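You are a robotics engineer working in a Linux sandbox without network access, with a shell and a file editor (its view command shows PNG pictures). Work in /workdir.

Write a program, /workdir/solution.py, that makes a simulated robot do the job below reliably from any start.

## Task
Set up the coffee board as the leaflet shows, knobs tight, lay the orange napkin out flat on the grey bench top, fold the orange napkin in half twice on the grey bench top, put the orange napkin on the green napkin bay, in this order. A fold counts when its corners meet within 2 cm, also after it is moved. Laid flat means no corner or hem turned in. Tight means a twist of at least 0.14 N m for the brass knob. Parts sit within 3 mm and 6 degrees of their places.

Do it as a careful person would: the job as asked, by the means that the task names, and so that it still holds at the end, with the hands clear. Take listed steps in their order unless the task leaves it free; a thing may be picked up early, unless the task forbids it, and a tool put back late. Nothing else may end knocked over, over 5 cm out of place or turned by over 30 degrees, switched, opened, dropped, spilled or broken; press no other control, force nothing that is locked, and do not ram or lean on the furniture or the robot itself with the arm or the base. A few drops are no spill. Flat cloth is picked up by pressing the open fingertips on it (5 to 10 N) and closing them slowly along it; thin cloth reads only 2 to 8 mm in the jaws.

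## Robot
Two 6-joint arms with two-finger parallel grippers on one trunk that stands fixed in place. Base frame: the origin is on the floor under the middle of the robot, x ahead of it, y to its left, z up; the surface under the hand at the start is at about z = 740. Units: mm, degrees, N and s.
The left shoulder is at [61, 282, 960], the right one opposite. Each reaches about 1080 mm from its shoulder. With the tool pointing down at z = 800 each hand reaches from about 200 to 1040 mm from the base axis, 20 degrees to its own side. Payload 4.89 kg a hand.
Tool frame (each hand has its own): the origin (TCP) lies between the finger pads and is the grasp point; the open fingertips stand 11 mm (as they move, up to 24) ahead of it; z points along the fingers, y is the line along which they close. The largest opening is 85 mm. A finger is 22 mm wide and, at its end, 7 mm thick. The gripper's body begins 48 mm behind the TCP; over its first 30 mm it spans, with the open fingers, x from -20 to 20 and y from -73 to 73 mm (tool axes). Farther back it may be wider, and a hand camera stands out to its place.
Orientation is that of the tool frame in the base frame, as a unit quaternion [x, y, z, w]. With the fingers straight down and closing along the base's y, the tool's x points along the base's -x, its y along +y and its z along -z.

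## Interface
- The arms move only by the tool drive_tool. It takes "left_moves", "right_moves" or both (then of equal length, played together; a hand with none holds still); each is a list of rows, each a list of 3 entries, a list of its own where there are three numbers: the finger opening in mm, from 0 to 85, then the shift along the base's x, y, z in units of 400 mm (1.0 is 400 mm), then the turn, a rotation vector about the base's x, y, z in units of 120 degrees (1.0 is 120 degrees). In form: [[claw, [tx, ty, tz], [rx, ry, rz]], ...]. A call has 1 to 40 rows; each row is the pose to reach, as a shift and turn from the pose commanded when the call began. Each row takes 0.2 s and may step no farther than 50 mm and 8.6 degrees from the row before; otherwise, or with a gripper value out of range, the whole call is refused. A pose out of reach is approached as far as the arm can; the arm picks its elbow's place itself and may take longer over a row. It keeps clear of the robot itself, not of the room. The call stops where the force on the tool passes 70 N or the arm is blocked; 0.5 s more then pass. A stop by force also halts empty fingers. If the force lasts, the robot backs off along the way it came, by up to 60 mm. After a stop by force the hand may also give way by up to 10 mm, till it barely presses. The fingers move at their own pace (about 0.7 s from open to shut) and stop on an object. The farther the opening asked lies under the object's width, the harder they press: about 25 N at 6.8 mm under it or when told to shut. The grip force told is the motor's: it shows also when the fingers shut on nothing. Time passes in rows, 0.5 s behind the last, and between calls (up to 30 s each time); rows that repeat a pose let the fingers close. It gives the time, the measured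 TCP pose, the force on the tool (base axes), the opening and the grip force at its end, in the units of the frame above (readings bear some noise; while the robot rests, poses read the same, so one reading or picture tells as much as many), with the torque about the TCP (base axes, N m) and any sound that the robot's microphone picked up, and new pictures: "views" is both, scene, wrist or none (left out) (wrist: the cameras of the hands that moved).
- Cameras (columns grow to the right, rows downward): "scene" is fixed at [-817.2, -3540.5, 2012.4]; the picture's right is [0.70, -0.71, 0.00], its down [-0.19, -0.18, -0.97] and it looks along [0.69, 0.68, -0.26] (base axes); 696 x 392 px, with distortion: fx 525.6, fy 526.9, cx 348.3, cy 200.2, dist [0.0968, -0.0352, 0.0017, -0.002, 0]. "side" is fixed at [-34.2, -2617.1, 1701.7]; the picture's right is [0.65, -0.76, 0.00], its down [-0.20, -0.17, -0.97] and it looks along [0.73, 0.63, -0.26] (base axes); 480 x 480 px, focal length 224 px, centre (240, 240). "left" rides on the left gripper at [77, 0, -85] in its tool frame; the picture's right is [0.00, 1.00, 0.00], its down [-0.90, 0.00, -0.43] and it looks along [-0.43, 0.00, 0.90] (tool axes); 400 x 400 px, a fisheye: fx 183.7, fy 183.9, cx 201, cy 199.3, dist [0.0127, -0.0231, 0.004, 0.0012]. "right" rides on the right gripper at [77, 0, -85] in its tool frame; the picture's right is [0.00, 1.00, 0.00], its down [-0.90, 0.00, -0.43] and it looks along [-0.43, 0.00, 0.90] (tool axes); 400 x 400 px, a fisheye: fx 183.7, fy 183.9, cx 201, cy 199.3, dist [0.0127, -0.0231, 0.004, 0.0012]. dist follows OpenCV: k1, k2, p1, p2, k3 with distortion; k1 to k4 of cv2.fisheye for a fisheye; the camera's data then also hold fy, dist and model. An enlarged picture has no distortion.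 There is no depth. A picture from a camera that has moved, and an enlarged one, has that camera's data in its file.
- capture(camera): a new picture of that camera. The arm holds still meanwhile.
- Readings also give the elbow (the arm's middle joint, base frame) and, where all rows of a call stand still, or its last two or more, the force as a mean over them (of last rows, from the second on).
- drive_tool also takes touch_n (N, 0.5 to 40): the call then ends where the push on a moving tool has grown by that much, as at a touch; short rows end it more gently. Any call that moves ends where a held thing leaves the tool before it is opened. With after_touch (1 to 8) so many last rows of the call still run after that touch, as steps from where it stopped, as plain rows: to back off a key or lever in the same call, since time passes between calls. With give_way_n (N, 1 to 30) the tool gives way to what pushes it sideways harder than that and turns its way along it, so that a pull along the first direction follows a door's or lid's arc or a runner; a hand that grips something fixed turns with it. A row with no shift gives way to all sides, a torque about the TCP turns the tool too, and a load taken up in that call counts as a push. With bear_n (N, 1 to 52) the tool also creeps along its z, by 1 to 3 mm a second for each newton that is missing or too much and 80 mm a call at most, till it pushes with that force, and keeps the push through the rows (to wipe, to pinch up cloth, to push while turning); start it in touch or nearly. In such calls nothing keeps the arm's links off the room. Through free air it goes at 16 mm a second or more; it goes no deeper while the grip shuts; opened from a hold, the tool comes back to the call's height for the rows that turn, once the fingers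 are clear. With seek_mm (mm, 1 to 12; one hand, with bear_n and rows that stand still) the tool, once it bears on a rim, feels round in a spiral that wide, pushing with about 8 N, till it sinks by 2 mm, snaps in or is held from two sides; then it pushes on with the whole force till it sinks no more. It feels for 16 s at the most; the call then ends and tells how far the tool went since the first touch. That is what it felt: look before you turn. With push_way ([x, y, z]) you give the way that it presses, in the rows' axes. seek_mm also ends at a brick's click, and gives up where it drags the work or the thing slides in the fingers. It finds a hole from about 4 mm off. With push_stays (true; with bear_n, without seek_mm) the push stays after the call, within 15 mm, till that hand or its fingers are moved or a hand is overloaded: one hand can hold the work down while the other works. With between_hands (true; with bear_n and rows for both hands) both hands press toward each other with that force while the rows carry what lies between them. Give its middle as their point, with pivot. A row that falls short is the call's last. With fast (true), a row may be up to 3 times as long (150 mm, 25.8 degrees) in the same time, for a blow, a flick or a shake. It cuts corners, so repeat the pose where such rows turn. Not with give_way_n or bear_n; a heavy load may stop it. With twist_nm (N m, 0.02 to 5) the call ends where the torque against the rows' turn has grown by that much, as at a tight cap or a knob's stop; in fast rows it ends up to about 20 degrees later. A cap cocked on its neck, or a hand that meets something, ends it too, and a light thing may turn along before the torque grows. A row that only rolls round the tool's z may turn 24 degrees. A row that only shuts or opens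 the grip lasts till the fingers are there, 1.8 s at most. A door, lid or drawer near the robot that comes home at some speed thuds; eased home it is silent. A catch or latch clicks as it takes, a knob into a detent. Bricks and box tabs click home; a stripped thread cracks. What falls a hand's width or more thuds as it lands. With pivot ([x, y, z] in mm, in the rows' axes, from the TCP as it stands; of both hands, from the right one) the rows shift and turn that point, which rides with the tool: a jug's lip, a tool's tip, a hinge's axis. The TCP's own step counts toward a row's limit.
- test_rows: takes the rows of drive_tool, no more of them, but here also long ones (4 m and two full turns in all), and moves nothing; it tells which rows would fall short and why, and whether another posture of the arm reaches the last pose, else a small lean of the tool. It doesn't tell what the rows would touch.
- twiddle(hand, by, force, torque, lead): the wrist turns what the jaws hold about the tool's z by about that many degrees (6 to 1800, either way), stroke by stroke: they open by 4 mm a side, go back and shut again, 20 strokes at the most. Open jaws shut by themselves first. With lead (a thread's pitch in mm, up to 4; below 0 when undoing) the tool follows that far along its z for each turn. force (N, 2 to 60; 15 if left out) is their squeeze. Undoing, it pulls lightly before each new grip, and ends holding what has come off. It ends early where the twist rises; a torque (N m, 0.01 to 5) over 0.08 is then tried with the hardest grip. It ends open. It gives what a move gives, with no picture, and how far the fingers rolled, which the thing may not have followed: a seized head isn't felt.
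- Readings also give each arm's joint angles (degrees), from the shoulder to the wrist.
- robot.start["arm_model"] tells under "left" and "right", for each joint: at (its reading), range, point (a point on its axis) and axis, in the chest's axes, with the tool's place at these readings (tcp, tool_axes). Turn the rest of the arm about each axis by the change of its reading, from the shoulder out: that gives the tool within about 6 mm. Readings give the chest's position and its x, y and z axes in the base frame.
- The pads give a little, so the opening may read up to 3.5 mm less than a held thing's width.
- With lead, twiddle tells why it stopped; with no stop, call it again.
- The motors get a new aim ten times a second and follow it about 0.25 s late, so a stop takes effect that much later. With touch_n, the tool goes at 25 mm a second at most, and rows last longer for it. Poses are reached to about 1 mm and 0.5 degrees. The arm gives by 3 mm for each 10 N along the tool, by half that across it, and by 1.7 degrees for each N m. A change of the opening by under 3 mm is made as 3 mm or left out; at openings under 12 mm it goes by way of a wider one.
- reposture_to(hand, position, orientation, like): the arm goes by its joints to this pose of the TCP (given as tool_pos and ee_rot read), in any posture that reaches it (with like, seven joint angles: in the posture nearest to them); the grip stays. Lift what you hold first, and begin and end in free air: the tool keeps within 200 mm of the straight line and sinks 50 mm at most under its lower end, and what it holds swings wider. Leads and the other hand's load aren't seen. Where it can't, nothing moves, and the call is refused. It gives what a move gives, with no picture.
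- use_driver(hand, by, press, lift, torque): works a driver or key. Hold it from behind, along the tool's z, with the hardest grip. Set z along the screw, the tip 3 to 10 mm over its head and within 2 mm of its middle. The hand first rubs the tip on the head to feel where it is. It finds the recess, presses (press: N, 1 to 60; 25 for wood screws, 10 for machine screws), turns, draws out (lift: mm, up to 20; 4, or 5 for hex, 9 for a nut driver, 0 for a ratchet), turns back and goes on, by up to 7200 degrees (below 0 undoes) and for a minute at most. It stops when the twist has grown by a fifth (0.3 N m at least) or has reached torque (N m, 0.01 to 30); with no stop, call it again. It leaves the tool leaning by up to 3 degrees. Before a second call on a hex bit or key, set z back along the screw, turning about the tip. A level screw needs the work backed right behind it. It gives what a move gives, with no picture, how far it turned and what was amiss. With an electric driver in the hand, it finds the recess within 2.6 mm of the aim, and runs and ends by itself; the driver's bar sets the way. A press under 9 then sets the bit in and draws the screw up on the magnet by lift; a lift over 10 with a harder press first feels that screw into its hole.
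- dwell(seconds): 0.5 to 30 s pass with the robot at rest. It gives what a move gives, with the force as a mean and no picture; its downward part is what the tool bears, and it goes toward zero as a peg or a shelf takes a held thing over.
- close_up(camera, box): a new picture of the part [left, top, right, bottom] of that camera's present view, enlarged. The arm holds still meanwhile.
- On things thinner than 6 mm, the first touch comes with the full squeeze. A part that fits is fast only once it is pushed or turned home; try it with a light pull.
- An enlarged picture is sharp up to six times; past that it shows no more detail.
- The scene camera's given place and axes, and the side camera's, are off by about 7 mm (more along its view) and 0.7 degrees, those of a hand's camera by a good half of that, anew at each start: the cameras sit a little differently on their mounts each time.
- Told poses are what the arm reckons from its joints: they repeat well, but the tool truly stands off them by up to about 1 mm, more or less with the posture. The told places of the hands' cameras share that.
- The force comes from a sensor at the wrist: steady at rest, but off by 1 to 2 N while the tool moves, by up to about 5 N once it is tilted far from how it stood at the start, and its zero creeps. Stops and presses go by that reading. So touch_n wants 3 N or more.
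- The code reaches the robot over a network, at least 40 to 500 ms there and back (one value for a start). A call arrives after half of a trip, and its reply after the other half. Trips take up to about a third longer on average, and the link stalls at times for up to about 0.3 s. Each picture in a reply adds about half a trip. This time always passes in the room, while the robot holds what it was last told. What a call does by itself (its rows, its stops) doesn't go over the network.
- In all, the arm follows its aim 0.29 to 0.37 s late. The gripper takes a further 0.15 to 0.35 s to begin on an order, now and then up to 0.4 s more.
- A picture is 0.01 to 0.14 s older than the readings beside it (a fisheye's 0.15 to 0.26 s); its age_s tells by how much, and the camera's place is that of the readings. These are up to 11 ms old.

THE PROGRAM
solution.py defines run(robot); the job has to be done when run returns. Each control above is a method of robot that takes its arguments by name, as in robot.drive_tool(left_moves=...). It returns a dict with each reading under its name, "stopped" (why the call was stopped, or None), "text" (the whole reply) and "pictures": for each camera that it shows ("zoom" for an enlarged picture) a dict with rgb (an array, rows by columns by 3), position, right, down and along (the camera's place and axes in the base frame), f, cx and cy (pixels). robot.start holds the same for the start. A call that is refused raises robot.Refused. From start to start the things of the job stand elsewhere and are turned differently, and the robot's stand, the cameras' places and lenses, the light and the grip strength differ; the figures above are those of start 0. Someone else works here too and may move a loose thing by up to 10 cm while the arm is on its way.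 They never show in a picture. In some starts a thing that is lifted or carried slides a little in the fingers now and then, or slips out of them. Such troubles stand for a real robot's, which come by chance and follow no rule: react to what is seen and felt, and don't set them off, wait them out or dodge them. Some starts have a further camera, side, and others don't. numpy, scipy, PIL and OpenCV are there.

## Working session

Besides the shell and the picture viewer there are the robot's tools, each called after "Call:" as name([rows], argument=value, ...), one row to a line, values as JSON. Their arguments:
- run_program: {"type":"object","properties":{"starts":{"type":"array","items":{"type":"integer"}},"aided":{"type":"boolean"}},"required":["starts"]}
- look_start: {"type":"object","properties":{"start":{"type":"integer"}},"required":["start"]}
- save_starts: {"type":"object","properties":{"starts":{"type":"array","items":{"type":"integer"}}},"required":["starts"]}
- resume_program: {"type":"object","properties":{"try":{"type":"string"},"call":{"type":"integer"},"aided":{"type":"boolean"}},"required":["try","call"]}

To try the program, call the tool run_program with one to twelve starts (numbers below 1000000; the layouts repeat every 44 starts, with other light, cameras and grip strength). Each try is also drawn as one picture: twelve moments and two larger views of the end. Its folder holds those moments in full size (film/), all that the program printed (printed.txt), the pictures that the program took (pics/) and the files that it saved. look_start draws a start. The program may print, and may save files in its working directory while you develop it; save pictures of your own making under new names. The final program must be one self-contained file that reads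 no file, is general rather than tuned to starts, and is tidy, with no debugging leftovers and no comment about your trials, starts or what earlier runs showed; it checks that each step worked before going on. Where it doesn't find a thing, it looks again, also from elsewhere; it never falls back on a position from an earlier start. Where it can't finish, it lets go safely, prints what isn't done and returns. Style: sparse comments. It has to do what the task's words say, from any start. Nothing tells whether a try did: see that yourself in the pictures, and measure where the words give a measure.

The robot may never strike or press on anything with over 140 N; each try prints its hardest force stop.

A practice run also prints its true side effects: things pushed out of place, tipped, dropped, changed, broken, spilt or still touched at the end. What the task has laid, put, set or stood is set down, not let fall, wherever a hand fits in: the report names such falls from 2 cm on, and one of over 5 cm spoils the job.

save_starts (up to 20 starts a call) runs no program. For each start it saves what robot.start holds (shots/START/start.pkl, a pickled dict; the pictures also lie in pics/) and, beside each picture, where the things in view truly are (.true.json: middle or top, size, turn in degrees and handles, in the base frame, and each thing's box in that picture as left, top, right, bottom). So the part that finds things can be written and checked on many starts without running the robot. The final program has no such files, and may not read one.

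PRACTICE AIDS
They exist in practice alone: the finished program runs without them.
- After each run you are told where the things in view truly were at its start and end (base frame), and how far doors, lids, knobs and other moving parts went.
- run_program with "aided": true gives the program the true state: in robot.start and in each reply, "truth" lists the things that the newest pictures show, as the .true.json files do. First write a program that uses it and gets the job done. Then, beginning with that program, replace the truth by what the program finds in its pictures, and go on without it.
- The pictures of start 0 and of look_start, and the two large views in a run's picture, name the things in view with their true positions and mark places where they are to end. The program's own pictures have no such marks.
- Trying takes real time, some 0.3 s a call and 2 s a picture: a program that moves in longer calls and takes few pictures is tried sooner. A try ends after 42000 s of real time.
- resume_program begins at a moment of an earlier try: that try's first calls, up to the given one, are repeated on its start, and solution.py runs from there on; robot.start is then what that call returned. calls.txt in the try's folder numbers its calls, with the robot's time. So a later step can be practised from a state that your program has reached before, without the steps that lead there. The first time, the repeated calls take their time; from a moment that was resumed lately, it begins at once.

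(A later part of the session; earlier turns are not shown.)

```bash
cd /workdir && cat src/i_napkin.py
```

```text
# ---------------------------------------------------------------- laying the napkin flat

def workplace(scene):
    """The middle of the bare bench beside the board, where both hands reach."""
    return np.array([scene.front + 165, scene.one(BOARD).place.pos[1] - 390, BENCH])


def nip(sheet, index, other, hand):
    """Point and yaw for a pinch with one finger on this tip of the outline and one as near as may be on the hem."""
    line = sheet.outline
    inward = unit(sum(unit(line[(index + by) % len(line)] - line[index]) for by in (-12, -7, 7, 12)))
    outer = line[index] + 11 * inward
    turns = np.arange(-75, 76, 5.0)
    bearings = heading(line[other] - line[index]) + turns
    firm = np.min([sheet.depth(outer + by * way(bearings)) for by in (25, 47)], 0)
    cramped = np.maximum(84 + 23.5 * np.cos(np.radians(turns)) - norm(line[other] - line[index]) / 2, 0)
    bearing = bearings[(np.minimum(firm, 9) - np.abs(turns) / 12 - cramped / 2).argmax()]
    return outer + 23.5 * way(bearing), wrap(bearing + 90 * hand.side)


def choose_hem(sheet, tried, chance):
    """The two tips of the outline that most likely end one hem, the left one first."""
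    line, (index, angles), options = sheet.outline, sheet.tips(), []
    for (a, angle_a), (b, angle_b) in itertools.permutations(zip(index, angles), 2):
        steps, chord = (b - a) % len(line), norm(line[a] - line[b])
        length = norm(np.diff(line[np.linspace(a, a + steps, 9).astype(int) % len(line)], axis=0)).sum()
        between = angles[((index - a) % len(line) > 0) & ((index - a) % len(line) < steps)]
        cost = (max(angle_a - 95, 0) + max(angle_b - 95, 0)) / 25 + np.maximum(135 - between, 0).sum() / 30
        cost += max(length - 285, 0) / 25 + max(255 - length, 0) / 60 + (length - chord) / 50
        cost += 1.5 * all(norm(tried - line[k]).min() < 55 for k in (a, b)) + max(205 - chord, 0) / 12
        cost += np.interp(sheet.share, (0.4, 0.8), (0.2, 4)) * (abs(line[a, 1] - line[b, 1]) < 0.43 * chord)
        options.append((cost + chance.uniform(0, 0.4), *sorted((a, b), key=lambda k: -line[k, 1])))
    if not options:
        raise Trouble("the napkin shows no corners")
    log('  hem', [(round(float(c), 1), line[a, :2].astype(int).tolist(), line[b, :2].astype(int).tolist()) for c, a, b in sorted(options)[:2]])  #dev
    return min(options)[1:]


def roomy(scene, pins, opening):
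    """Whether both hands can stand upright on these points together."""
    poses = {hand: (fingertips(point, 4), (yaw, 0)) for hand, (point, yaw) in pins.items()}
    return hands_apart(poses, opening) > 0 and all(
        hand.reaches(pos + 60 * UP, turn) and pos[0] > scene.front + 14 and scene.crowding(body(hand, pos, turn, opening)) < 0.3
        for hand, (pos, turn) in poses.items())


def farthest(scene, ys, height):
    """How far ahead both hands can hold the napkin at this height."""
    x = scene.front + 295
    while not all(hand.reaches(fingertips((x, y), height), (0, 0)) for hand, y in zip(scene.bot.hands, ys)) and x > 600:
        x -= 5
    return x


def lay_out(scene, sheet, tried, chance):
    """Lifts the napkin by two of its tips, draws it tight and lays it down trailing; tells where the tips now lie."""
    bot, front = scene.bot, scene.front
    ends = choose_hem(sheet, tried, chance)
    nips = {hand: nip(sheet, end, other, hand) for hand, end, other in zip(bot.hands, ends, ends[::-1])}
    left, right = sheet.outline[list(ends)]
    facing = heading(left - right) - 90
    ahead = (sheet.middle - left) @ way(facing) > 0
    sketch(scene, sheet, 'round', [point for point, _ in nips.values()])  #dev
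    if abs(facing) > 65 or not roomy(scene, nips, 40):
        goal = workplace(scene)
        squared = {hand: (goal + spin(-facing).apply(point - sheet.middle), yaw - facing) for hand, (point, yaw) in nips.items()}
        if norm(goal - sheet.middle) < 120 and not roomy(scene, squared, 44):
            hand = bot.hands[sheet.angles(24)[list(ends)].argmin()]
            pinch(scene, {hand: nips[hand]}, 40)
            put_down(scene)
            return np.zeros((1, 3))
        slide(scene, sheet, sheet.middle, goal, -facing)
        return goal + spin(-facing).apply(tried - sheet.middle)
    pinch(scene, nips, 40)
    for hand in [hand for hand in bot.hands if not has_cloth(hand)]:
        point, yaw = nips[hand]
        point = point + 8 * unit(sheet.middle - point)
        if hands_apart({hand: (fingertips(point), (yaw, 0)), hand.other: (hand.other.pos, hand.other.turn)}, 28) > 0:
            pinch(scene, {hand: (point, yaw)}, 56)
    check_cloth(bot.hands)
    held(scene, 'pinched')  #dev
    middle, left_y = (bot.left.pos + bot.right.pos) / 2, workplace(scene)[1] + 100
    apart = norm((bot.left.pos - bot.right.pos)[:2])
    y = left_y - max(apart / 2, 130)
    carry(bot, [(min(middle[0], front + 200), min(middle[1], y), 150), (front + 150, y, 310)])
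    apart += tauten(bot, 360 - apart)
    check_cloth(bot.hands)
    y, ys = left_y - apart / 2, (left_y, left_y - apart)
    if ahead:
        x = farthest(scene, ys, 255)
        carry(bot, [(x - 30, y, 300), (x, y, 255), (x, y, 255), (front + 40, y, 3)], step=25)
    else:
        x = farthest(scene, ys, 3)
        carry(bot, [(front - 40, y, 310), (front - 40, y, 130), (front + 50, y, 50), (x - 50, y, 20), (x, y, 3)], step=30)
    held(scene, 'laid')  #dev
    claws = [0] * 3 + [12] * 2 + list(range(16, 41, 4)) + [40] * 2
    bear({hand: [(claw, way(hand.turn[0] + 90 * hand.side) * claw / 2, 0) for claw in claws] for hand in bot.hands}, 4)
    lift_off(bot.hands)
    scene.napkin = at((workplace(scene)[0], y), BENCH)
    return np.array([at(hand.pos + [0, 15 * hand.side, 0], BENCH) for hand in bot.hands])


def span(ends):
    return norm((ends[0] - ends[1])[:2])


def stretch(scene, sheet, ends, length, turn=False):
    """Draws two corners apart, which takes out ripples and skew; if asked, then turns the napkin clockwise by a quarter."""
    ends = np.array([at(end, BENCH) for end in ends])
    middle, points = ends.mean(0), ends + 22 * unit(sheet.middle - ends)
    gain = unit(ends - ends[::-1]) * np.clip((length - span(ends)) / 2, 4, 28)
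    goal = workplace(scene) - [0, 35, 0]
    angle, shift = (-90 - sheet.place.yaw, goal - middle) if turn else (0.0, np.zeros(3))
    steps = [(s, 0.0) for s in ramp(norm(gain[0]) / 4)[:-2]] + [(1.0, s) for s in ramp(24)[3:] if turn or s == 1]
    paths = [[middle + s * shift + spin(s * angle).apply(point + drawn * own - middle) for drawn, s in steps]
             for point, own in zip(points, gain)]
    turns = [s * angle for _, s in steps]
    if abs(sheet.place.yaw) < 25 and all(roomy(scene, {hand: (path[k], turns[k] - angle / 2) for hand, path in zip(scene.bot.hands, paths)}, 16)
                                         for k in range(0, len(steps), 2)):
        pull(scene, paths, turns)
        scene.napkin = middle + shift
        return True
    slide(scene, sheet, sheet.middle, goal, -sheet.place.yaw)
    return False


def look_on_bench(scene, reach=240):
    """Looks at the napkin, after drawing it back if it hangs over the bench's edge."""
    for _ in range(4):
        sheet = look(scene, reach)
        if not sheet.overhangs:
            break
        slide(scene, sheet, sheet.middle, sheet.middle + [65, 0, 0])
    return sheet


def faults(sheet, corners):
    """By how many mm the hems and corners, and the diagonals, fall short of a flat napkin's."""
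    sides, diagonals = norm((corners - np.roll(corners, 1, 0))[:, :2]), norm((corners[:2] - corners[2:])[:, :2])
    log('   est', sides.round(), diagonals.round(), sheet.chamfers().round())  #dev
    return max(260 - sides.min(), sheet.chamfers().max() - 7.5, 200 * (0.95 - sheet.share)), 368 - diagonals.min()


def flatten(scene):
    """Lays the napkin out until it shows four corners, then stretches it and wipes out one hem after another."""
    tried, chance = np.zeros((1, 3)), np.random.default_rng(int(scene.bot.now["time"]))
    touches, stalls, turned, drawn = 0, 0, False, False
    for attempt in range(70):
        try:
            sheet = look_on_bench(scene)
            side, angle = sheet.squareness()
            sketch(scene, sheet, 'look')  #dev
            if sheet.share > 0.68 and side > 190 and angle < 150:
                corners = sheet.corners()
                tucked, skewed = np.array(faults(sheet, corners)) > max(attempt - 32, 0) / 4
                if not tucked and not skewed:
                    return
                if touches < 14 and (touches or sheet.share > 0.84 or stalls > 1):
                    hem = min([0, 3], [1, 2], key=lambda pair: span(corners[pair]))
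                    if touches and not drawn and span(corners[hem]) < 258 and sheet.chamfers()[hem].max() < 7.5:
                        stretch(scene, sheet, corners[hem], SIDE + 8)
                        drawn = True
                    elif turned and tucked and abs(sheet.place.yaw) < 15:
                        wipe_hem(scene, sheet)
                        turned = False
                    elif tucked and touches:
                        turned, drawn = stretch(scene, sheet, corners[::2], SIDE * 2 ** 0.5, True), False
                    else:
                        stretch(scene, sheet, min(corners[::2], corners[1::2], key=span), SIDE * 2 ** 0.5)
                    touches, tried = touches + 1, np.zeros((1, 3))
                    continue
                stalls += 1
            touches, turned, drawn, tried = 0, False, False, lay_out(scene, sheet, tried, chance)
        except Trouble:
            log(' trouble', why())  #dev
            put_down(scene)
    raise Lost("the napkin would not lie flat")


def put_down(scene):
    """Lays whatever of the napkin one hand still holds out lengthwise, and gets the hands clear."""
    holding = [hand for hand in scene.bot.hands if has_cloth(hand)][-1:]
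    for hand in [hand for hand in scene.bot.hands if hand not in holding]:
        hand.go((None, None, max(hand.claw, 30)), (None,), (None,), (None,))
        below = hand.pos[0] < scene.front + 20 and hand.pos[2] < BENCH + 60
        back = hand.pos + ([-15, 60 * hand.side, 0] if below else [0, 25 * hand.side, 0] - hand.rot.apply(50 * UP))
        hand.go((back,), (at(back, max(back[2], 900)),), (at(back, max(back[2], 960)), (0, 0, 0)), step=25)
    for hand in holding:
        scene.napkin = workplace(scene)
        hand.go((at(hand.pos, max(hand.pos[2], 900)), (0, 0, 0)))
        hand.go((within_reach(hand, fingertips(hand.pos, 400), (0, 0)),))
        park(scene, hand.other)
        hand.go(*[(within_reach(hand, fingertips(scene.napkin + [x, y * hand.side, 0], height), (0, 0)),)
                  for x, y, height in ((-115, -150, 400), (-115, -150, 345), (110, 100, 12))],
                (None, None, 30), (None,), (None,), (None,), step=35)
        hand.go((hand.pos + 100 * UP,), step=20)


# ---------------------------------------------------------------- folding and stowing it

# The upper layers creep back when they are let go and carried, so each hand lays them this much farther in each fold.
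CREEP = np.array([[(1, 0, 0), (5, 0, 0)], [(-2.5, 6.5, 0), (-2.5, 6.5, 0)]])


def folding_line(scene):
    """The y at which the napkin can be folded without the left arm coming near the coffee things."""
    left, board = scene.bot.left, scene.one(BOARD).place.pos[1]
    for y in np.arange(board - 480, board - 601, -10):
        pos, turn, _ = sidelong(left, (scene.front + 185, y + 110), 17, 1)
        if min(arm_room(scene, left, pos - frame(*turn).apply(back * UP), turn) for back in (0, 50)) > 8:
            break
    return y


def has_folds(sheet, count):
    """Whether the outline is that of a napkin neatly folded so many times."""
    sizes = np.sort(sheet.size) - [(SIDE, SIDE), (SIDE / 2, SIDE), (SIDE / 2, SIDE / 2)][count]
    return (np.abs(sizes) < 18).all() and sheet.share * SIDE ** 2 > 0.84 * sheet.size.prod()


def offer(scene, sheet, folds, hems, y):
    """Turns the loose corners the given way and slides the near ones over the bench's edge; tells where all four lie."""
    for attempt in range(5):
        scene.hems = hems + sheet.place.yaw + 90 * round((scene.hems - hems - sheet.place.yaw) / 90) if folds else sheet.place.yaw
        turn = wrap(hems - scene.hems)
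        depth = sheet.size[round((turn + sheet.place.yaw) / 90) % 2]
        goal = at((scene.front + 28 + depth / 2, y), BENCH)
        if abs(turn) < 3 + attempt and (np.abs(goal - sheet.place.pos) < (30, 15, 1)).all():
            break
        slide(scene, sheet, sheet.place.pos, goal, turn)
        sheet = look_on_bench(scene, (240, 200, 160)[folds])
        sketch(scene, sheet, 'lined')  #dev
        if not has_folds(sheet, folds):
            raise Trouble("the napkin lost its shape on the way")
    corners = sheet.corners()
    shift = [scene.front - 18 - corners[[0] if folds == 2 else [0, 3], 0].mean(), 0, 0]
    slide(scene, sheet, sheet.place.pos, sheet.place.pos + shift, -np.clip(sheet.place.yaw, -4, 4))
    corners = sheet.place.pos + shift + spin(-np.clip(sheet.place.yaw, -4, 4)).apply(corners - sheet.place.pos)
    judge(scene, 'edge', corners)  #dev
    return corners


def far_corners(scene, expected):
    """Where the far corners lie, as seen by the hands that hold the near ones."""
    area = np.concatenate([ring(corner, 70, 8) for corner in expected])
    sheet = Sheet(scene, [close_up(hand, area) for hand in scene.bot.hands], expected.mean(0), 230)
    corners = np.array([sheet.corner(guess, outward) for guess, outward in zip(expected, unit(QUARTERS[1:3]))])
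    sketch(scene, sheet, 'far', corners)  #dev
    judge(scene, 'expected', expected)  #dev
    judge(scene, 'far', corners)  #dev
    return corners


def fold(scene, sheet, folds):
    """Takes the near corners by their faces and turns them over onto the far ones."""
    hands = scene.bot.hands
    corners = offer(scene, sheet, folds, 90 * folds, folding_line(scene) + 64 * folds)
    near, far = corners[[0, 3]], corners[[1, 2]]
    tips = np.array(list(scoop(scene, dict(zip(hands, near)), 26 - 2 * folds).values()))
    held(scene, 'scooped')  #dev
    beyond = (near - tips) * [-1, 1, 0] - CREEP[folds]
    tips[:, 1] -= np.array([0.5, -0.5]) * (3 + 6 * folds)  # a taut hem would spring aside when it is let go

    def swing(spots, stops, step=25):
        move({hand: [sidelong(hand, spot + [x, 0, 0], height, flip) for x, height, flip in stops] + [(None,)]
              for hand, spot in zip(hands, spots)}, step=step)
        check_cloth(hands)

    def landing(far):
        spots = far - beyond
        spots[:, 1] -= np.array([0.5, -0.5]) * max((spots - tips)[0, 1] - (spots - tips)[1, 1], 0)
        return spots * [1, 1, 0]

    swing(tips, [(0, 40, 0.08), (2, 90, 0.25), (2, 130, 0.44)])
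    far = np.array([at(corner, BENCH) for corner in far]) - [58 + 18 * folds, 0, 0]
    swing(landing(far), [(-95, 118, 0.61), (-65, 100, 0.72)], 16)
    far = far_corners(scene, far)
    spots = landing(far)
    swing(spots, [(-45, 82, 0.78), (-12, 40, 0.94), (-3, 24, 1), (0, 17, 1)], 16)
    held(scene, 'placed')  #dev
    for hand, spot in zip(hands, spots):
        slip_out(hand, sidelong(hand, spot, 17, 1, 18))
        held(scene, 'out')  #dev
    stand_up(hands)
    scene.napkin, scene.hems = at(far.mean(0) - [65, 0, 0], BENCH), 45.0 * folds
    held(scene, 'free')  #dev


def hanging(point, rise, reach=168.0):
    """The stop that holds the folded napkin's diagonal at this rise over the point that its closed corner lies on."""
    diagonal = way(-45)
    rot = Rot.from_rotvec(np.cross(UP, diagonal) * np.interp(rise, (5, 90), (45, 88)), degrees=True) * frame(-76, 90, -90)
    *turn, roll = turn_of(rot)
    pad = point + reach * (UP * np.sin(np.radians(rise)) - diagonal * np.cos(np.radians(rise))) + 14 * way(-135)
    return pad - rot.apply(tip(0) * UP), (*turn, wrap(roll + 90) - 90)


def stow(scene, sheet):
    """Carries the folded napkin by its four loose corners and lays it in the bay."""
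    hand, board = scene.bot.left, scene.one(BOARD)
    recheck_board(scene, hand)
    corners = offer(scene, sheet, 2, 135, workplace(scene)[1])
    length = norm((corners[0] - corners[2])[:2])
    scoop(scene, {hand: corners[0]}, 28)
    held(scene, 'scooped')  #dev
    start, reach = at(corners[0] + length * way(-45), BENCH), length - 24
    end = board.place.world(BAY) + length / 2 * way(-45) + [13, -15, 0]
    over = at((scene.front + 70, end[1]), BENCH + 90)
    move({hand: [hanging(start, rise, reach) for rise in (10, 25, 45, 65, 80)] + [hanging(start + 80 * UP, 80, reach)]}, step=22)
    check_cloth([hand])
    held(scene, 'hanging')  #dev
    move({hand: [hanging(point, 80, reach) for point in (over, end + 80 * UP, end + 20 * UP)] + [(None,)] * 3}, step=35)
    check_cloth([hand])
    move({hand: [hanging(end + drag * way(-45), rise, reach) for rise, drag in ((72, 12), (55, 12), (38, 9), (20, 5), (5, 0))]
          + [(None,)]}, step=14)
    held(scene, 'placed')  #dev
    slip_out(hand, (hand.pos + 7 * UP, None, 20))
    stand_up([hand])
    held(scene, 'free')  #dev


def look_in_bay(scene):
    """The napkin as it lies in the bay, or None."""
    hand, board = scene.bot.left, scene.one(BOARD)
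    look_over(scene, hand, board.place.world(BAY), z=1000)
    view = close_up(hand, ring(board.place.world(BAY), 135))
    try:
        sheet = Sheet(scene, [view], board.place.world(BAY), 140, board)
    except Trouble:
        return None
    sketch(scene, sheet, 'bay')  #dev
    log('  bay', board.place.local(sheet.place.pos) - BAY, sheet.overhangs)  #dev
    return sheet


def press_corners(scene, sheet, bearing):
    """Presses the loose corners down, which curl up where the pads held them; tells how far apart they then lie."""
    hand, outward = scene.bot.left, way(bearing + sheet.place.yaw)
    corner = at(sheet.corner(sheet.outline[(sheet.outline @ outward).argmax()], outward), sheet.level)
    for yaw in wrap(bearing, 180) * np.array([1, -1]):
        touch_down(scene, {hand: (corner - 22 * outward, yaw)}, 16, level=sheet.level - BENCH + 2)
        bear({hand: [(16, np.zeros(3), 0)] * 5}, 5)
        lift_off([hand], 45)
        held(scene, 'pressed')  #dev
    corner -= 12 * outward
    travel(scene, hand, corner + 45 * way(bearing) + 50 * UP, (bearing - 180, 0), 85)
    return gape(close_up(hand, ring(corner + 2 * UP, 42)), corner, bearing)


def lies_in_bay(scene, sheet):
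    offset = norm((scene.one(BOARD).place.local(sheet.place.pos) - BAY)[:2]) if sheet else np.inf
    return offset < 22 and has_folds(sheet, 2) and sheet.size.max() < 151


def settle(scene, leeway):
    """Tells whether the napkin lies neatly in the bay; one that lies there badly is taken back to the bench."""
    hand, bay, sheet = scene.bot.left, scene.one(BOARD).place.world(BAY), look_in_bay(scene)
    if lies_in_bay(scene, sheet):
        neat, sheet = press_corners(scene, sheet, 135) < 16.5 + leeway, look_in_bay(scene)
        if neat and lies_in_bay(scene, sheet):
            return True
    if sheet:
        spots = sheet.grid.points(BENCH)[sheet.mask]
        spot = spots[(np.minimum(sheet.depth(spots), 32) - norm(spots - bay - [0, 30, 0]) / 4).argmax()]
        pinch(scene, {hand: (spot, 0)}, 56, 16)
        check_cloth([hand])
        put_down(scene)
    return False


def fold_and_stow(scene):
    """Each step begins with a look; a napkin that has lost its shape, or whose corners gape, is laid flat anew."""
    scene.napkin, folds, leeway = scene.cloth.mean(0) if len(scene.cloth) else workplace(scene), None, 0.0
    scene.cloth = np.zeros((0, 3))
    for _ in range(40):
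        try:
            if folds == 3:
                if settle(scene, leeway):
                    return
                folds, leeway = None, min(leeway + 1, 3.5)
            if folds is None:
                flatten(scene)
                log('FLAT', scene.bot.now['time'])  #dev
                folds = 0
            sheet = look_on_bench(scene, (240, 200, 160)[folds])
            sketch(scene, sheet, f'folds {folds}')  #dev
            bearing = 45 + 90 * round((scene.hems - 45 - sheet.place.yaw) / 90)
            if not has_folds(sheet, folds):
                folds = None
            elif folds < 2:
                fold(scene, sheet, folds)
                folds += 1
            elif sheet.size.max() < 147 + leeway and press_corners(scene, sheet, bearing) < 18 + leeway:
                stow(scene, sheet)
                folds = 3
            else:
                folds, leeway = None, min(leeway + 1, 3.5)
        except Trouble:
            log(' trouble', why())  #dev
            put_down(scene)
    raise Lost("the napkin could not be folded neatly")
```

```bash
cd /workdir && cat src/d_things.py
```

```text
# ---------------------------------------------------------------- the things

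class Kind:
    """A kind of thing: its edges, coloured spots, solids (x, y, half x, half y, rounding, top) and grip."""

    def __init__(self, name, edges, spots, solids, period=0, grip=None):
        self.name, self.edges, self.period = name, edges, period
        self.upright, self.fallen, self.leans, self.mark = self, self, (0,), None
        self.spots = {tone: np.array(points, float) for tone, points in spots.items()}
        self.solids = np.array(solids, float)
        (self.width, self.depth, self.sides), self.aside = grip or (None, None, None), np.zeros(3)
        self.height = self.solids[:, 5].max()
        self.radius = (norm(np.abs(self.solids[:, :2]) + self.solids[:, 2:4]) + self.solids[:, 4]).max()
        self.points = np.concatenate([edge(400 * (way(a) + UP))[::3, 0] for edge in edges for a in (40, 160, 280)])
        half = self.solids[0, 2:4]
        self.discs = (dots(np.linspace(-1, 1, 3) * (half[0] - half[1]), (0,), 0), half[1] * 2 ** 0.5) if half.any() \
            else ([(0, 0, 0)], self.radius)
        corners = way(np.arange(22.5, 360, 45))[:, :2]
        self.shell = np.array([at(solid[:2] + np.sign(c) * solid[2:4] + 1.08 * solid[4] * c, z)
                               for solid in self.solids for c in corners for z in (0, solid[5])])

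    def middle(self, place):
        return place.world(self.height / 2 * UP)

    def hull(self, place, margin=0.0):
        """The modelled edges in the world, spread sideways by a margin."""
        return (place.world(self.points)[:, None] + ring(np.zeros(3), margin, 4 if margin else 1)).reshape(-1, 3)


def pot(name, outer, height, foot, spots, depth):
    edges = [rim(outer, height), rim(outer - 3, height), flank(foot, 2, outer, height - 2), rim(foot, 0, wall=1)]
    return Kind(name, edges, spots, [(0, 0, 0, 0, outer, height)], grip=(2 * outer, depth, None))


def page(s, t):
    """A point of the leaning leaflet, from its lower right corner."""
    return np.array([s, t * np.sin(np.radians(30)), 0.8 + t * np.cos(np.radians(30))])


SOCKETS = [(35, 48), (150, 48)]
WELLS = {"mug": (92.5, 48, 30), "sugar pot": (32, -58, 24), "milk pot": (96, -58, 22), "glass": (158, -58, 19)}
BAY = np.array([-98.0, 0.0, 8.0])

BOARD = Kind("board",
             [*oblong((195, 100), 16), bar((-9, -88, 16), (-9, 88, 16)),
              *[rim(r, 16, (x, y)) for x, y, r in WELLS.values()],
              *[edge for socket in SOCKETS for edge in oblong((10.4, 10.4), 27, socket)]],
             {"green": dots((-165, -98, -30), (-65, 65), 8), "wood": dots((5, 65, 125, 185), (-90, -10, 90), 16)},
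             [(93, 0, 102, 100, 0, 16), (-191, 0, 4, 100, 0, 16), (-98, 95, 90, 5, 0, 16), (-98, -95, 90, 5, 0, 16),
              (-98, 0, 90, 90, 0, 8), *[(x, y, 10.4, 10.4, 0, 27) for x, y in SOCKETS]], 360)
LEAFLET = Kind("leaflet",
               [*[bar(page(-151.7, t), page(-17.2, t)) for t in (0, 10.7, 80)],
                *[bar(page(s, 12), page(s, 78)) for s in (0, -17.2, -88.4, -151.7)]],
               {"green": [page(s, t) for s in (-140, -100) for t in (23, 68)] + [page(-268, 54)],
                "pale": [page(s, t) for s in (-7, -162, -310) for t in (25, 75)]},
               [(-210, 110 + t / 2, 210, 110 - t / 2, 0, (t + 8) * 1.74) for t in range(0, 150, 6)], 360)
HOLDER = Kind("post holder", oblong((50, 25), 24, foot=0),
              {"wood": dots((-43, 0, 43), (-18, 18), 24), "plain": dots((-66, 66), (0,), 24) + [(0, 38, 24), (0, -38, 0)]},
              [(0, 0, 50, 25, 0, 24)], 180, (50, 6, (0,)))
STUD = [flank(2.9, 121, 2.9, 128), rim(2, 130)]
POST = Kind("post", [*oblong((7, 7), 110, foot=0), flank(2.9, 113, 2.9, 127), rim(2, 130)],
            {"dark": [(0, 0, z) for z in (30, 45, 60, 75, 90, 105)], "brass": [(0, 0, z) for z in (114, 120, 126)]},
            [(0, 0, 7, 7, 0, 110), (0, 0, 0, 0, 3, 130)], 90, (14, 78, (0, 90)))
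BRIDGE = Kind("bridge", [*oblong((70, 34), 10), rim(23.2, 10), rim(3.8, 10, (57.5, 0)), rim(3.8, 10, (-57.5, 0))],
              {"brown": dots((-62, -35, 35, 62), (-24, 24), 10), "plain": dots((-8, 8), (0,), 5)},
              [(0, 0, 70, 34, 0, 10)], 180, (68, 1.5, (0,)))
KNOB = Kind("knob", [rim(10.6, 15.5), rim(10.8, 0, wall=1), flank(10.8, 1, 10.8, 13)],
            {"brass": ring(12 * UP, 5, 6), "plain": ring(8 * UP, 20, 6)}, [(0, 0, 0, 0, 11, 17)], 0, (21.5, 3, None))
HANDLE = [np.array(p, float) for p in ((0, -31, 51), (0, -42, 50), (0, -45.7, 44), (0, -45.7, 23))]
MUG = Kind("mug", [rim(29, 60), rim(26, 60), flank(29, 2, 29, 58), rim(29, 0, wall=1),
                   tube(*HANDLE[:2], 2.8), tube(*HANDLE[2:], 2.8)],
           {"red": np.r_[ring(60 * UP, 27.5, 8), dots((0,), (-34, -37, -40, -43, -45), 50)], "plain": ring(60 * UP, 12, 4)},
           [(0, 0, 0, 0, 29, 60), (0, -38, 0, 9, 3, 52)], 360, (58, 38, (35, 45, 60, 90, 120, 135, 145)))
DRIPPER = Kind("dripper", [rim(37, 62), rim(34, 62), flank(24.5, 34, 35.4, 60), rim(29, 11.5, wall=1)],
               {"pale": np.r_[ring(62 * UP, 35.5, 8), ring(62 * UP, 20, 4)]}, [(0, 0, 0, 0, 37, 62)], 0, (73.5, 48, None))
FILTER = Kind("filter", [rim(38, 44.8), rim(27.4, 44.8), rim(38, 42, wall=1)],
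              {"black": ring(45 * UP, 33, 8), "brass": ring(45 * UP, 17, 6)}, [(0, 0, 0, 0, 38, 45)], 0, (76, 36, None))
LID = Kind("lid", [rim(23.9, 10.2), rim(23.9, 6.6, wall=1), flank(7, 12, 7, 22)],
           {"brown": np.r_[ring(10 * UP, 17, 8), [(0, 0, 15)]], "plain": ring(8 * UP, 34, 6)},
           [(0, 0, 0, 0, 24, 11), (0, 0, 0, 0, 7, 24)], 0, (14, 13, None))
SUGAR = pot("sugar pot", 23, 40, 23, {"dim": ring(40 * UP, 12, 6), "plain": ring(40 * UP, 21.5, 8)}, 14)
MILK = pot("milk pot", 21, 55, 21, {"black": ring(55 * UP, 14, 8), "plain": ring(55 * UP, 19.5, 8)}, 28)
GLASS = pot("glass", 21, 62, 18, {"blue": np.r_[ring(62 * UP, 19.5, 8), ring(45 * UP, 9, 4)]}, 36)
COUNTS = {BOARD: 1, LEAFLET: 1, HOLDER: 1, BRIDGE: 1, FILTER: 1, MUG: 1, GLASS: 1, DRIPPER: 1, LID: 1, MILK: 1, SUGAR: 1,
          KNOB: 2, POST: 2}


def falls(kind, leans, tone, profile, mark):
    """Gives the kind its leans at rest and its look from any side; mark is the circle that tells its ends apart."""
    radii, heights = np.array(profile, float).T
    spots = [ring(z * UP, 0.8 * np.interp(z, heights, radii), 6) for z in kind.height * np.array([0.1, 0.45, 0.8])]
    kind.fallen = Kind(kind.name, [lathe(profile, mark)], {tone: np.concatenate(spots)},
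                       [(0, 0, 0, 0, kind.radius, kind.height)], grip=(kind.width, kind.depth + 3, None))
    kind.fallen.upright, kind.leans, kind.mark = kind, leans, mark


falls(KNOB, (0, 86, 180), "gleam", [(10.8, 0.1), (10.8, 15.9)], (3.3, 0))
falls(MUG, (0, 90), "red", [(28.8, 0.2), (28.8, 59.9)], (26.3, 60))
falls(SUGAR, (0, 90), "grey", [(23, 0.5), (23, 39.9)], (19.8, 40))
falls(MILK, (0, 90), "grey", [(21, 0.7), (21, 54.8)], (17.8, 55))
falls(GLASS, (0, 87), "blue", [(17.8, 0.5), (21, 61.8)], (18, 62))
falls(FILTER, (0, 56, 38), "brass", [(10, 0), (28.5, 42), (38, 42), (38, 44.8)], (27.4, 44.8))
falls(DRIPPER, (0, 81, 60, 22), "grey", [(22, 0), (22, 11.5), (29, 11.5), (29, 16), (19, 16), (37, 62)], (34, 62))
POST.fallen = Kind("post", POST.edges, {"dark": [(0, y, z) for y in (-3, 3) for z in range(10, 110, 18)],
                                        "light": [(0, y, z) for y in (-14, 14) for z in (15, 55, 95)]}, POST.solids, 90)
POST.fallen.upright, POST.leans = POST, (0, 90, 78)
BRIDGE.fallen = Kind("bridge", BRIDGE.edges, {"dark": BRIDGE.spots["brown"]}, BRIDGE.solids, 180, (68, 1.5, (0,)))
BRIDGE.fallen.upright, BRIDGE.leans = BRIDGE, (0, 20, 40)
# Where its long sides cannot be got at, the bridge is held between its big hole and one end.
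BRIDGE_END = Kind("bridge", BRIDGE.edges, BRIDGE.fallen.spots, BRIDGE.solids, 360, (49.6, 1.5, (90,)))
BRIDGE_END.upright, BRIDGE_END.aside = BRIDGE, np.array([45.2, 0, 0])


def resting(kind, lean):
    """The leaning thing's place with its middle over the origin."""
    tipped = Place(np.zeros(3), Rot.from_euler("x" if kind.upright is BRIDGE else "y", lean, degrees=True))
    return Place(-at(kind.middle(tipped), tipped.world(kind.points)[:, 2].min() * (lean > 0)), tipped.rot)


class Chart:
    """One picture laid out on the bench's level, for sweeping a model over it."""

    def __init__(self, view, grid, seen=None):
        self.view, self.grid = view, grid
        points = grid.points(BENCH)
        self.seen = (view.shows(points) if seen is None else seen).astype(np.float32)
        self.tones = view.tones(points)
        slopes = [ndimage.gaussian_filter(self.tones * [1, 0.8, 0.8], (0.8, 0.8, 0), order=order)
                  for order in ((1, 0, 0), (0, 1, 0))]
        across = [np.minimum(norm(slopes[0] * c + slopes[1] * s) / 0.1, 1.5) for c, s, _ in way(np.arange(4) * 45.0)]
        self.layers = {k: cv2.dilate(np.clip(across[k] - across[k - 2], 0, 1).astype(np.float32), np.ones((3, 3)))
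                       * self.seen for k in range(4)}

    def layer(self, key):
        if key not in self.layers:
            self.layers[key] = likeness(self.tones, key).astype(np.float32) * self.seen
        return self.layers[key]

    def sweep(self, keys, offsets, region):
        """The mean of the layers at the offsets, for a thing standing at each cell of the region."""
        eye, total, count = self.view.eye, 0, 0
        for key, offset in zip(keys, offsets):
            scale = (eye[2] - BENCH) / (eye[2] - offset[2])
            row, column = self.grid.cells(eye[:2] + (region.low + offset[:2] - eye[:2]) * scale)
            step = scale * region.pitch / self.grid.pitch
            matrix = np.array([[step, 0, column], [0, step, row]])
            value, seen = [cv2.warpAffine(image, matrix, region.shape[::-1], flags=cv2.WARP_INVERSE_MAP)
                           for image in (self.layer(key), self.seen)]
            total, count = total + value, count + seen
        return total / np.maximum(count, 0.7 * len(offsets))

    def search(self, kind, region, z=BENCH, yaws=None, most=4, lean=0):
        """The likeliest places of a thing of this kind, best first."""
        if yaws is None:
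            yaws = np.arange(0, 360, min(15.0, 800 / kind.height)) if lean % 180 else np.arange(0, kind.period or 1, 15.0)
        rest = resting(kind, lean)
        narrow = max(region.shape) * region.pitch < 100
        eye = self.view.eye - region.place(np.array(region.shape) / 2, 0) if narrow else np.array([0, 0.01, 1e4])
        scores = []
        for yaw in yaws:
            place = Place(z * UP, yaw) * rest
            pairs = place.world(np.concatenate([edge(place.local(eye)) for edge in kind.edges]))
            pairs = pairs[::len(pairs) // 50 + 1]
            flat = (pairs - eye) / (eye[2] - pairs[..., 2:])
            turns = np.round(heading((flat[:, 1] - flat[:, 0]).T) / 45 + 2).astype(int) % 4
            score = 0.1 + self.sweep(turns, pairs[:, 0], region)
            for tone, points in kind.spots.items():
                score = score * (0.1 + 0.9 * self.sweep([tone] * len(points), place.world(points), region))
            scores.append(cv2.GaussianBlur(score, (3, 3), 0))
        best = np.max(scores, 0)
        peaks = np.argwhere(best >= ndimage.maximum_filter(best, int(24 / region.pitch) | 1))
        peaks = sorted(map(tuple, peaks), key=lambda cell: -best[cell])[:most]
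        return [(best[cell], Place(region.place(cell, z), yaws[np.argmax([s[cell] for s in scores])]) * rest) for cell in peaks]


def colouring(kind, place, view):
    """How well the worst of the thing's colours shows."""
    shares = []
    for tone, points in kind.spots.items():
        points = place.world(points)
        seen = view.shows(points)
        shares.append((likeness(view.tones(points), tone) * seen).sum() / max(seen.sum(), 0.5 * len(seen)))
    return min(shares)
```

```bash
cd /workdir && cat src/e_scene.py && cat dev/d4.py
```

```text
# ---------------------------------------------------------------- what stands where

class Thing:
    """A thing in its place; seat is its place on the board once it is fitted, held its place in the hand."""

    def __init__(self, kind, place):
        self.kind, self.place, self.seat, self.held, self.gripped = kind, place, None, None, None
        self.home, self.missed = None, []  # where it stood before it was set aside, and the grips that failed

    def gaps(self, points):
        """Level and upright distances of points from each of the thing's solids."""
        local, solids = self.place.local(points)[..., None, :], self.kind.solids
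        beyond = np.abs(local[..., :2] - solids[:, :2]) - solids[:, 2:4]
        return norm(np.maximum(beyond, 0)) + np.minimum(beyond.max(-1), 0) - solids[:, 4], local[..., 2] - solids[:, 5]

    def silhouette(self, view):
        return cv2.convexHull(np.clip(view.project(self.place.world(self.kind.shell)), -4000, 4000).astype(np.int32))


def body(hand, pos, turn, opening):
    """Points on the underside of the hand and wrist."""
    half, end = opening / 2, tip(opening)
    finger = np.array([(11, half, end), (11, half + 7, end), (11, half + 13, end - 6), (13, half + 14, end - 38),
                       (15, half + 33, end - 47), (15, half + 32, end - 62), (14, 61 + half / 4.5, end - 85)])
    points = [finger * [x, y, 1] for x in (1, 0, -1) for y in (1, -1)]
    points += [dots((-20, 20), (-20, 0, 20), -48), dots((-56, -40, 66, 82), (-15, 0, 15), -84),
               dots((96,), (-14, 14), -105), ring(-102 * UP, 38), ring(-190 * UP, 45, 8)]
    rot = frame(*turn)
    joint, wrist = hand.posture(pos, rot)[3], pos - rot.apply(hand.length * UP)
    shell = np.r_[ring(-35 * UP, 55, 6), [-68 * UP]]
    return np.concatenate([rot.apply(np.concatenate(points)) + pos, joint + shell, (joint + wrist) / 2 + shell])


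def doubt(kind, shift=2.0, turn=3.0, rise=0.0, lean=0.0):
    return [shift, shift, rise, lean, lean, turn if kind.period else 0]


def borne_out(kind, place, view, expected):
    """Whether the picture shows the thing there; colours fade in the hand's shadow, so edges do for a known one."""
    edges, colours = support(kind.edges, place, view), colouring(kind, place, view)
    log('   check', kind.name, place.pos, round(place.yaw, 1), edges, colours)  #dev
    keep(kind.name.replace(' ', '_'), view, (place.pos, place.rot.as_quat()))  #dev
    if kind is LEAFLET:
        return edges > 0.4 and edges + colours > 0.95
    if kind is POST:
        return edges > 0.66
    return edges > 0.61 and (expected or colours > 0.3) or kind is KNOB and min(edges, colours) > 0.44


def by_handle(view, pos):
    """The mug's likely places: turned to where its handle shows redder than what lies to either side."""
    yaws = np.arange(0, 360, 2.0)
    loop = np.array([(r, z) for r in (35, 38, 41) for z in (50.5, 16.5)] + [(44, 48), (44, 19)] + [(45.7, z) for z in range(24, 45, 5)])
    points = pos + loop[:, 1:] * UP + way(yaws - 90)[:, None] * loop[:, :1]
    colours = view.sample(view.project(points)) / view.hand.white
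    red = (colours[..., 0] - colours[..., 1]) / (colours[..., 0] + colours[..., 1] + 0.1)
    climb = (view.eye - points) * ((60 - loop[:, 1]) / (view.eye[2] - points[..., 2]))[..., None]
    seen = view.shows(points) & np.all([norm((points + s * climb - pos)[..., :2]) > 30 for s in np.linspace(0, 1, 6)], 0)
    sides = [np.roll(red, by, 0) for by in (-7, 7)]
    contrast = (np.clip(red - (np.maximum(*sides) + np.mean(sides, 0)) / 2, -0.1, 0.3) * seen).sum(1) / np.maximum(seen.sum(1), 6)
    log('   handle', yaws[contrast.argmax()], contrast.max(), np.sort(contrast[np.abs(wrap(yaws - yaws[contrast.argmax()])) > 15])[-1])  #dev
    return [Place(pos, yaws[contrast.argmax()] + by) for by in (0, -4, 4) if contrast.max() > 0.06]


def pinpoint(hand, kind, guess, reach, expected=False, view=None):
    """The exact place of a thing that should stand near the guess, or None."""
    turns = range(0, 360, 45) if kind is MUG else (0,)
    view = view or close_up(hand, [kind.hull(guess * Place(np.zeros(3), turn), reach / 2 + 3) for turn in turns])
    if guess.lean > 12 or kind.upright is not kind:
        place = fit(kind.edges, guess, [view], [1.5, 1.5, 0.3, 0.5, 0.5, 2], axes=Place(kind.middle(guess)))
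        keep('lying', view, (place.pos, place.rot.as_quat(), kind.name))  #dev
        log('   lying', place.pos - guess.pos, support(kind.edges, place, view))  #dev
        return place if support(kind.edges, place, view) > 0.4 else None
    extent = norm(kind.points[:, :2]).max()
    pitch = max(1.0, extent / 70)
    corners = view.lift(view.project(kind.hull(guess, reach + 14)), BENCH)
    corners = np.clip(corners, guess.pos - 500, guess.pos + 500)
    chart = Chart(view, Grid(corners.min(0), corners.max(0), pitch))
    spread = np.degrees(min(reach / extent, 0.75))
    yaws = guess.yaw + np.linspace(-spread, spread, 9) if kind.period else [guess.yaw]
    _, place = chart.search(kind, Grid.around(guess.pos, reach, pitch), guess.pos[2], yaws, 1)[0]
    slack, reaches = doubt(kind, lean=1.0 * (kind is POST)), np.array([2, 1.2, 0.7, 0.5]) * pitch

    def best(starts):
        return max((fit(kind.edges, start, [view], slack, reaches) for start in starts),
                   key=lambda place: support(kind.edges, place, view), default=None)

    place = best([place, Place(guess.pos, guess.yaw)])
    if kind is MUG:
        place = best(by_handle(view, place.pos))
    if kind is LID and guess.pos[2] > BENCH + 20:
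        slack = doubt(kind, rise=0.5, lean=3)
        place = best([place, guess] + [Place(place.pos + 3 * UP, Rot.from_rotvec(8 * axis, degrees=True))
                                       for axis in ring(np.zeros(3), 1, 6) if guess.lean < 3])
    return place if place and borne_out(kind, place, view, expected) else None


class Scene:
    AREA = Grid((400, -480), (1120, 880), 3.0)

    def __init__(self, bot):
        self.bot, self.things, self.cloth, self.fronts = bot, [], np.zeros((0, 3)), []
        self.napkin, self.hems = None, 0.0  # the napkin's middle, and the way that its loose corners point

    @property
    def front(self):
        if not self.fronts:
            raise Trouble("the bench's front edge was not found")
        return np.median(self.fronts)

    @property
    def centre(self):
        """About the middle of the bench top."""
        return np.array([self.front + 357, self.one(BOARD).place.pos[1] - 200, BENCH])

    def all(self, kind):
        return [thing for thing in self.things if thing.kind.upright is kind]

    def one(self, kind):
        if not self.all(kind):
            raise Trouble(f"the {kind.name} was not found")
        return self.all(kind)[0]

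    def move_board(self, place):
        self.one(BOARD).place = place
        for thing in self.things:
            if thing.seat is not None:
                thing.place = place * thing.seat

    def missing(self):
        return [kind for kind, count in COUNTS.items() if len(self.all(kind)) < count]

    def inside(self, point):
        return any((np.maximum(*thing.gaps(point)) < 0).any() for thing in self.things)

    def room(self, spots, skip=()):
        """Level distance of bench spots from the nearest thing, the napkin and the front edge."""
        gaps = [thing.gaps(spots)[0].min(-1) for thing in self.things if thing not in skip]
        if len(self.cloth):
            gaps.append(norm(spots[..., None, :2] - self.cloth[:, :2]).min(-1) - 12)
        return np.min(gaps + [spots[..., 0] - self.front - 25], 0)

    def room_for(self, thing, spots, yaw):
        """The gap that would be left round the thing if it stood at these spots."""
        centres, radius = thing.kind.discs
        return self.room(spots[..., None, :] + spin(yaw).apply(centres), [thing]).min(-1) - radius

    def crowding(self, points, skip=()):
        """How tight it is for points that come straight down to these places; infinite if they would touch."""
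        if points[:, 2].min() < BENCH + 0.8:
            return np.inf
        cost = 0.0
        for thing in self.things:
            if thing not in skip and norm(thing.place.pos - points[0]) < thing.kind.radius + 380:
                level, upright = thing.gaps(points)
                gap = np.maximum(level, 4 * upright).min()
                cost += np.inf if gap < 2.5 else np.exp(-gap / 8)
        low = points[points[:, 2] < BENCH + 50]
        if len(low) and len(self.cloth):
            cost += 0.4 * np.exp(-norm(low[:, None, :2] - self.cloth[:, :2]).min() / 15)
        return cost

    def headroom(self, points, skip=(), margin=18):
        """By how much the points must be raised to pass over everything near them."""
        need = BENCH + 75 - points[..., 2].min()
        for thing in self.things:
            if thing not in skip:
                level, upright = thing.gaps(points)
                need = max(need, np.where(level < margin, margin - upright, -np.inf).max())
        return need

    def open_to(self, view, points, skip=()):
        """Which points the picture shows, with no known thing before or behind them."""
        hidden = np.zeros(view.rgb.shape[:2], np.uint8)
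        for thing in self.things:
            if thing not in skip:
                cv2.fillConvexPoly(hidden, thing.silhouette(view), 255)
        return view.shows(points) & (view.sample(view.project(points), cv2.dilate(hidden, np.ones((5, 5)))) == 0)

    def note_cloth(self, view):
        """Brings what is known of the napkin's place up to date."""
        grid = Grid(self.AREA.low - 40, (1000, 700), 4.0)
        points = grid.points(BENCH + 4)
        orange = self.open_to(view, points) & (likeness(view.tones(points), "orange") > 0.5)
        labels, _ = ndimage.label(ndimage.binary_opening(orange, iterations=2))
        areas = np.bincount(labels[labels > 0], minlength=1) * grid.pitch ** 2
        kept = self.cloth[~self.open_to(view, self.cloth)] if len(self.cloth) else self.cloth
        self.cloth = np.r_[kept, points[::3, ::3][(areas[labels] > 3000)[::3, ::3]]]

    def note_front(self, view):
        """Finds the bench's front edge: the first long straight edge on the way to the robot."""
        xs, ys = np.arange(380.0, 580, 2), np.arange(-200.0, 200, 8) + view.eye[1]
        best = []
        for slope in np.linspace(-0.08, 0.08, 9):
            points = np.stack(np.broadcast_arrays(xs[:, None] + slope * (ys - ys.mean()), ys, BENCH), -1)
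            step = norm(ndimage.gaussian_filter1d(view.tones(points), 1.0, axis=0, order=1))
            sharp = step - ndimage.median_filter(step, (11, 1)) > 0.012
            best.append((sharp & view.shows(points)).sum(1) / np.maximum(view.shows(points).sum(1), 25))
        share = np.max(best, 0)
        lines = xs[share > 0.75]
        if len(lines):
            self.fronts.append(lines[lines > lines.max() - 10].mean())

    def taken(self, kind, place, view):
        """Whether a likely place is merely a known thing, or a drawing on the leaflet."""
        for thing in self.things:
            if kind is LEAFLET:
                if thing.kind is BOARD and thing.place.local(place.pos)[1] < 105:
                    return True
            elif thing.kind is LEAFLET:
                if cv2.pointPolygonTest(thing.silhouette(view), view.project(place.pos).tolist(), False) > 0:
                    return True
            elif thing.gaps(place.pos)[0].min() < 5 and not (thing.kind is HOLDER and place.pos[2] > BENCH + 3):
                return True
        return False

    def scan(self, hand, kinds=COUNTS):
        """Looks for whatever is still missing in what the hand's camera sees now."""
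        view = picture(hand)
        if hand.white is None:
            balance(view)
        keep('scan', view)  #dev
        chart = Chart(view, Grid(self.AREA.low - 40, (1300, 930), 2.0))
        for kind in [kind for kind in self.missing() if kind in kinds]:
            yaws = np.arange(-115, -64, 5.0) if kind in (BOARD, LEAFLET) else [0.0] if kind is POST else None
            found = chart.search(kind, self.AREA, yaws=yaws, most=8)
            if kind is POST:
                found = [(1, holder.place * Place((x, 0, 6))) for holder in self.all(HOLDER) for x in (-28, 28)] + found
            found = [place for score, place in found if score > 0.15 and not self.taken(kind, place, view)]
            for guess in found[:COUNTS[kind] + 1 + 2 * (kind is POST)]:
                if kind in self.missing() and not self.taken(kind, guess, view) and view.shows(kind.hull(guess)).mean() > 0.6:
                    place = pinpoint(hand, kind, guess, 6 if guess.pos[2] > BENCH else 14)
                    if place is not None and not self.taken(kind, place, view):
                        self.things.append(Thing(kind, place))
        self.note_cloth(view)
        if hand.mount.any():
            self.note_front(view)


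import traceback
_hover,_install=hover,install; _done=set(); _R=[None]
class Enough(Exception): pass
def hover(scene,hand,thing,goal,yaw,height):
    rng=_R[0]
    if id(thing) not in _done and goal.pos[2]>BENCH+4 and thing.kind is BRIDGE:
        _done.add(id(thing))
        pos,turn=aim(thing,goal,yaw); off=np.array([rng.choice([-1,1,1])*rng.uniform(5,22),rng.uniform(-15,15),0])
        travel(scene,hand,pos+height*UP+off,turn,load=thing); c=hand.claw
        hand.grip(min(85,hand.width+8)); hand.grip(c); log('DROP',thing.kind.name,off,_N[0],hand.bot.now['time'])
        raise Trouble('probe')
    _hover(scene,hand,thing,goal,yaw,height)
def install(scene,thing,*a):
    _install(scene,thing,*a); log('RESULT',thing.kind.name,scene.bot.now['time'])
    if thing.kind is BRIDGE: raise Enough()
def run(robot):
    b=Bot(robot); sc=Scene(b); _R[0]=np.random.default_rng(int(abs(b.left.pos).sum()*10)+1); _CAP[0]=800
    try:
        survey(sc); set_up_board(sc)
    except Exception as e: log('RESULT EXC',traceback.format_exc()[-700:] if not isinstance(e,(Lost,Trouble,Capped,Enough)) else repr(e))
```

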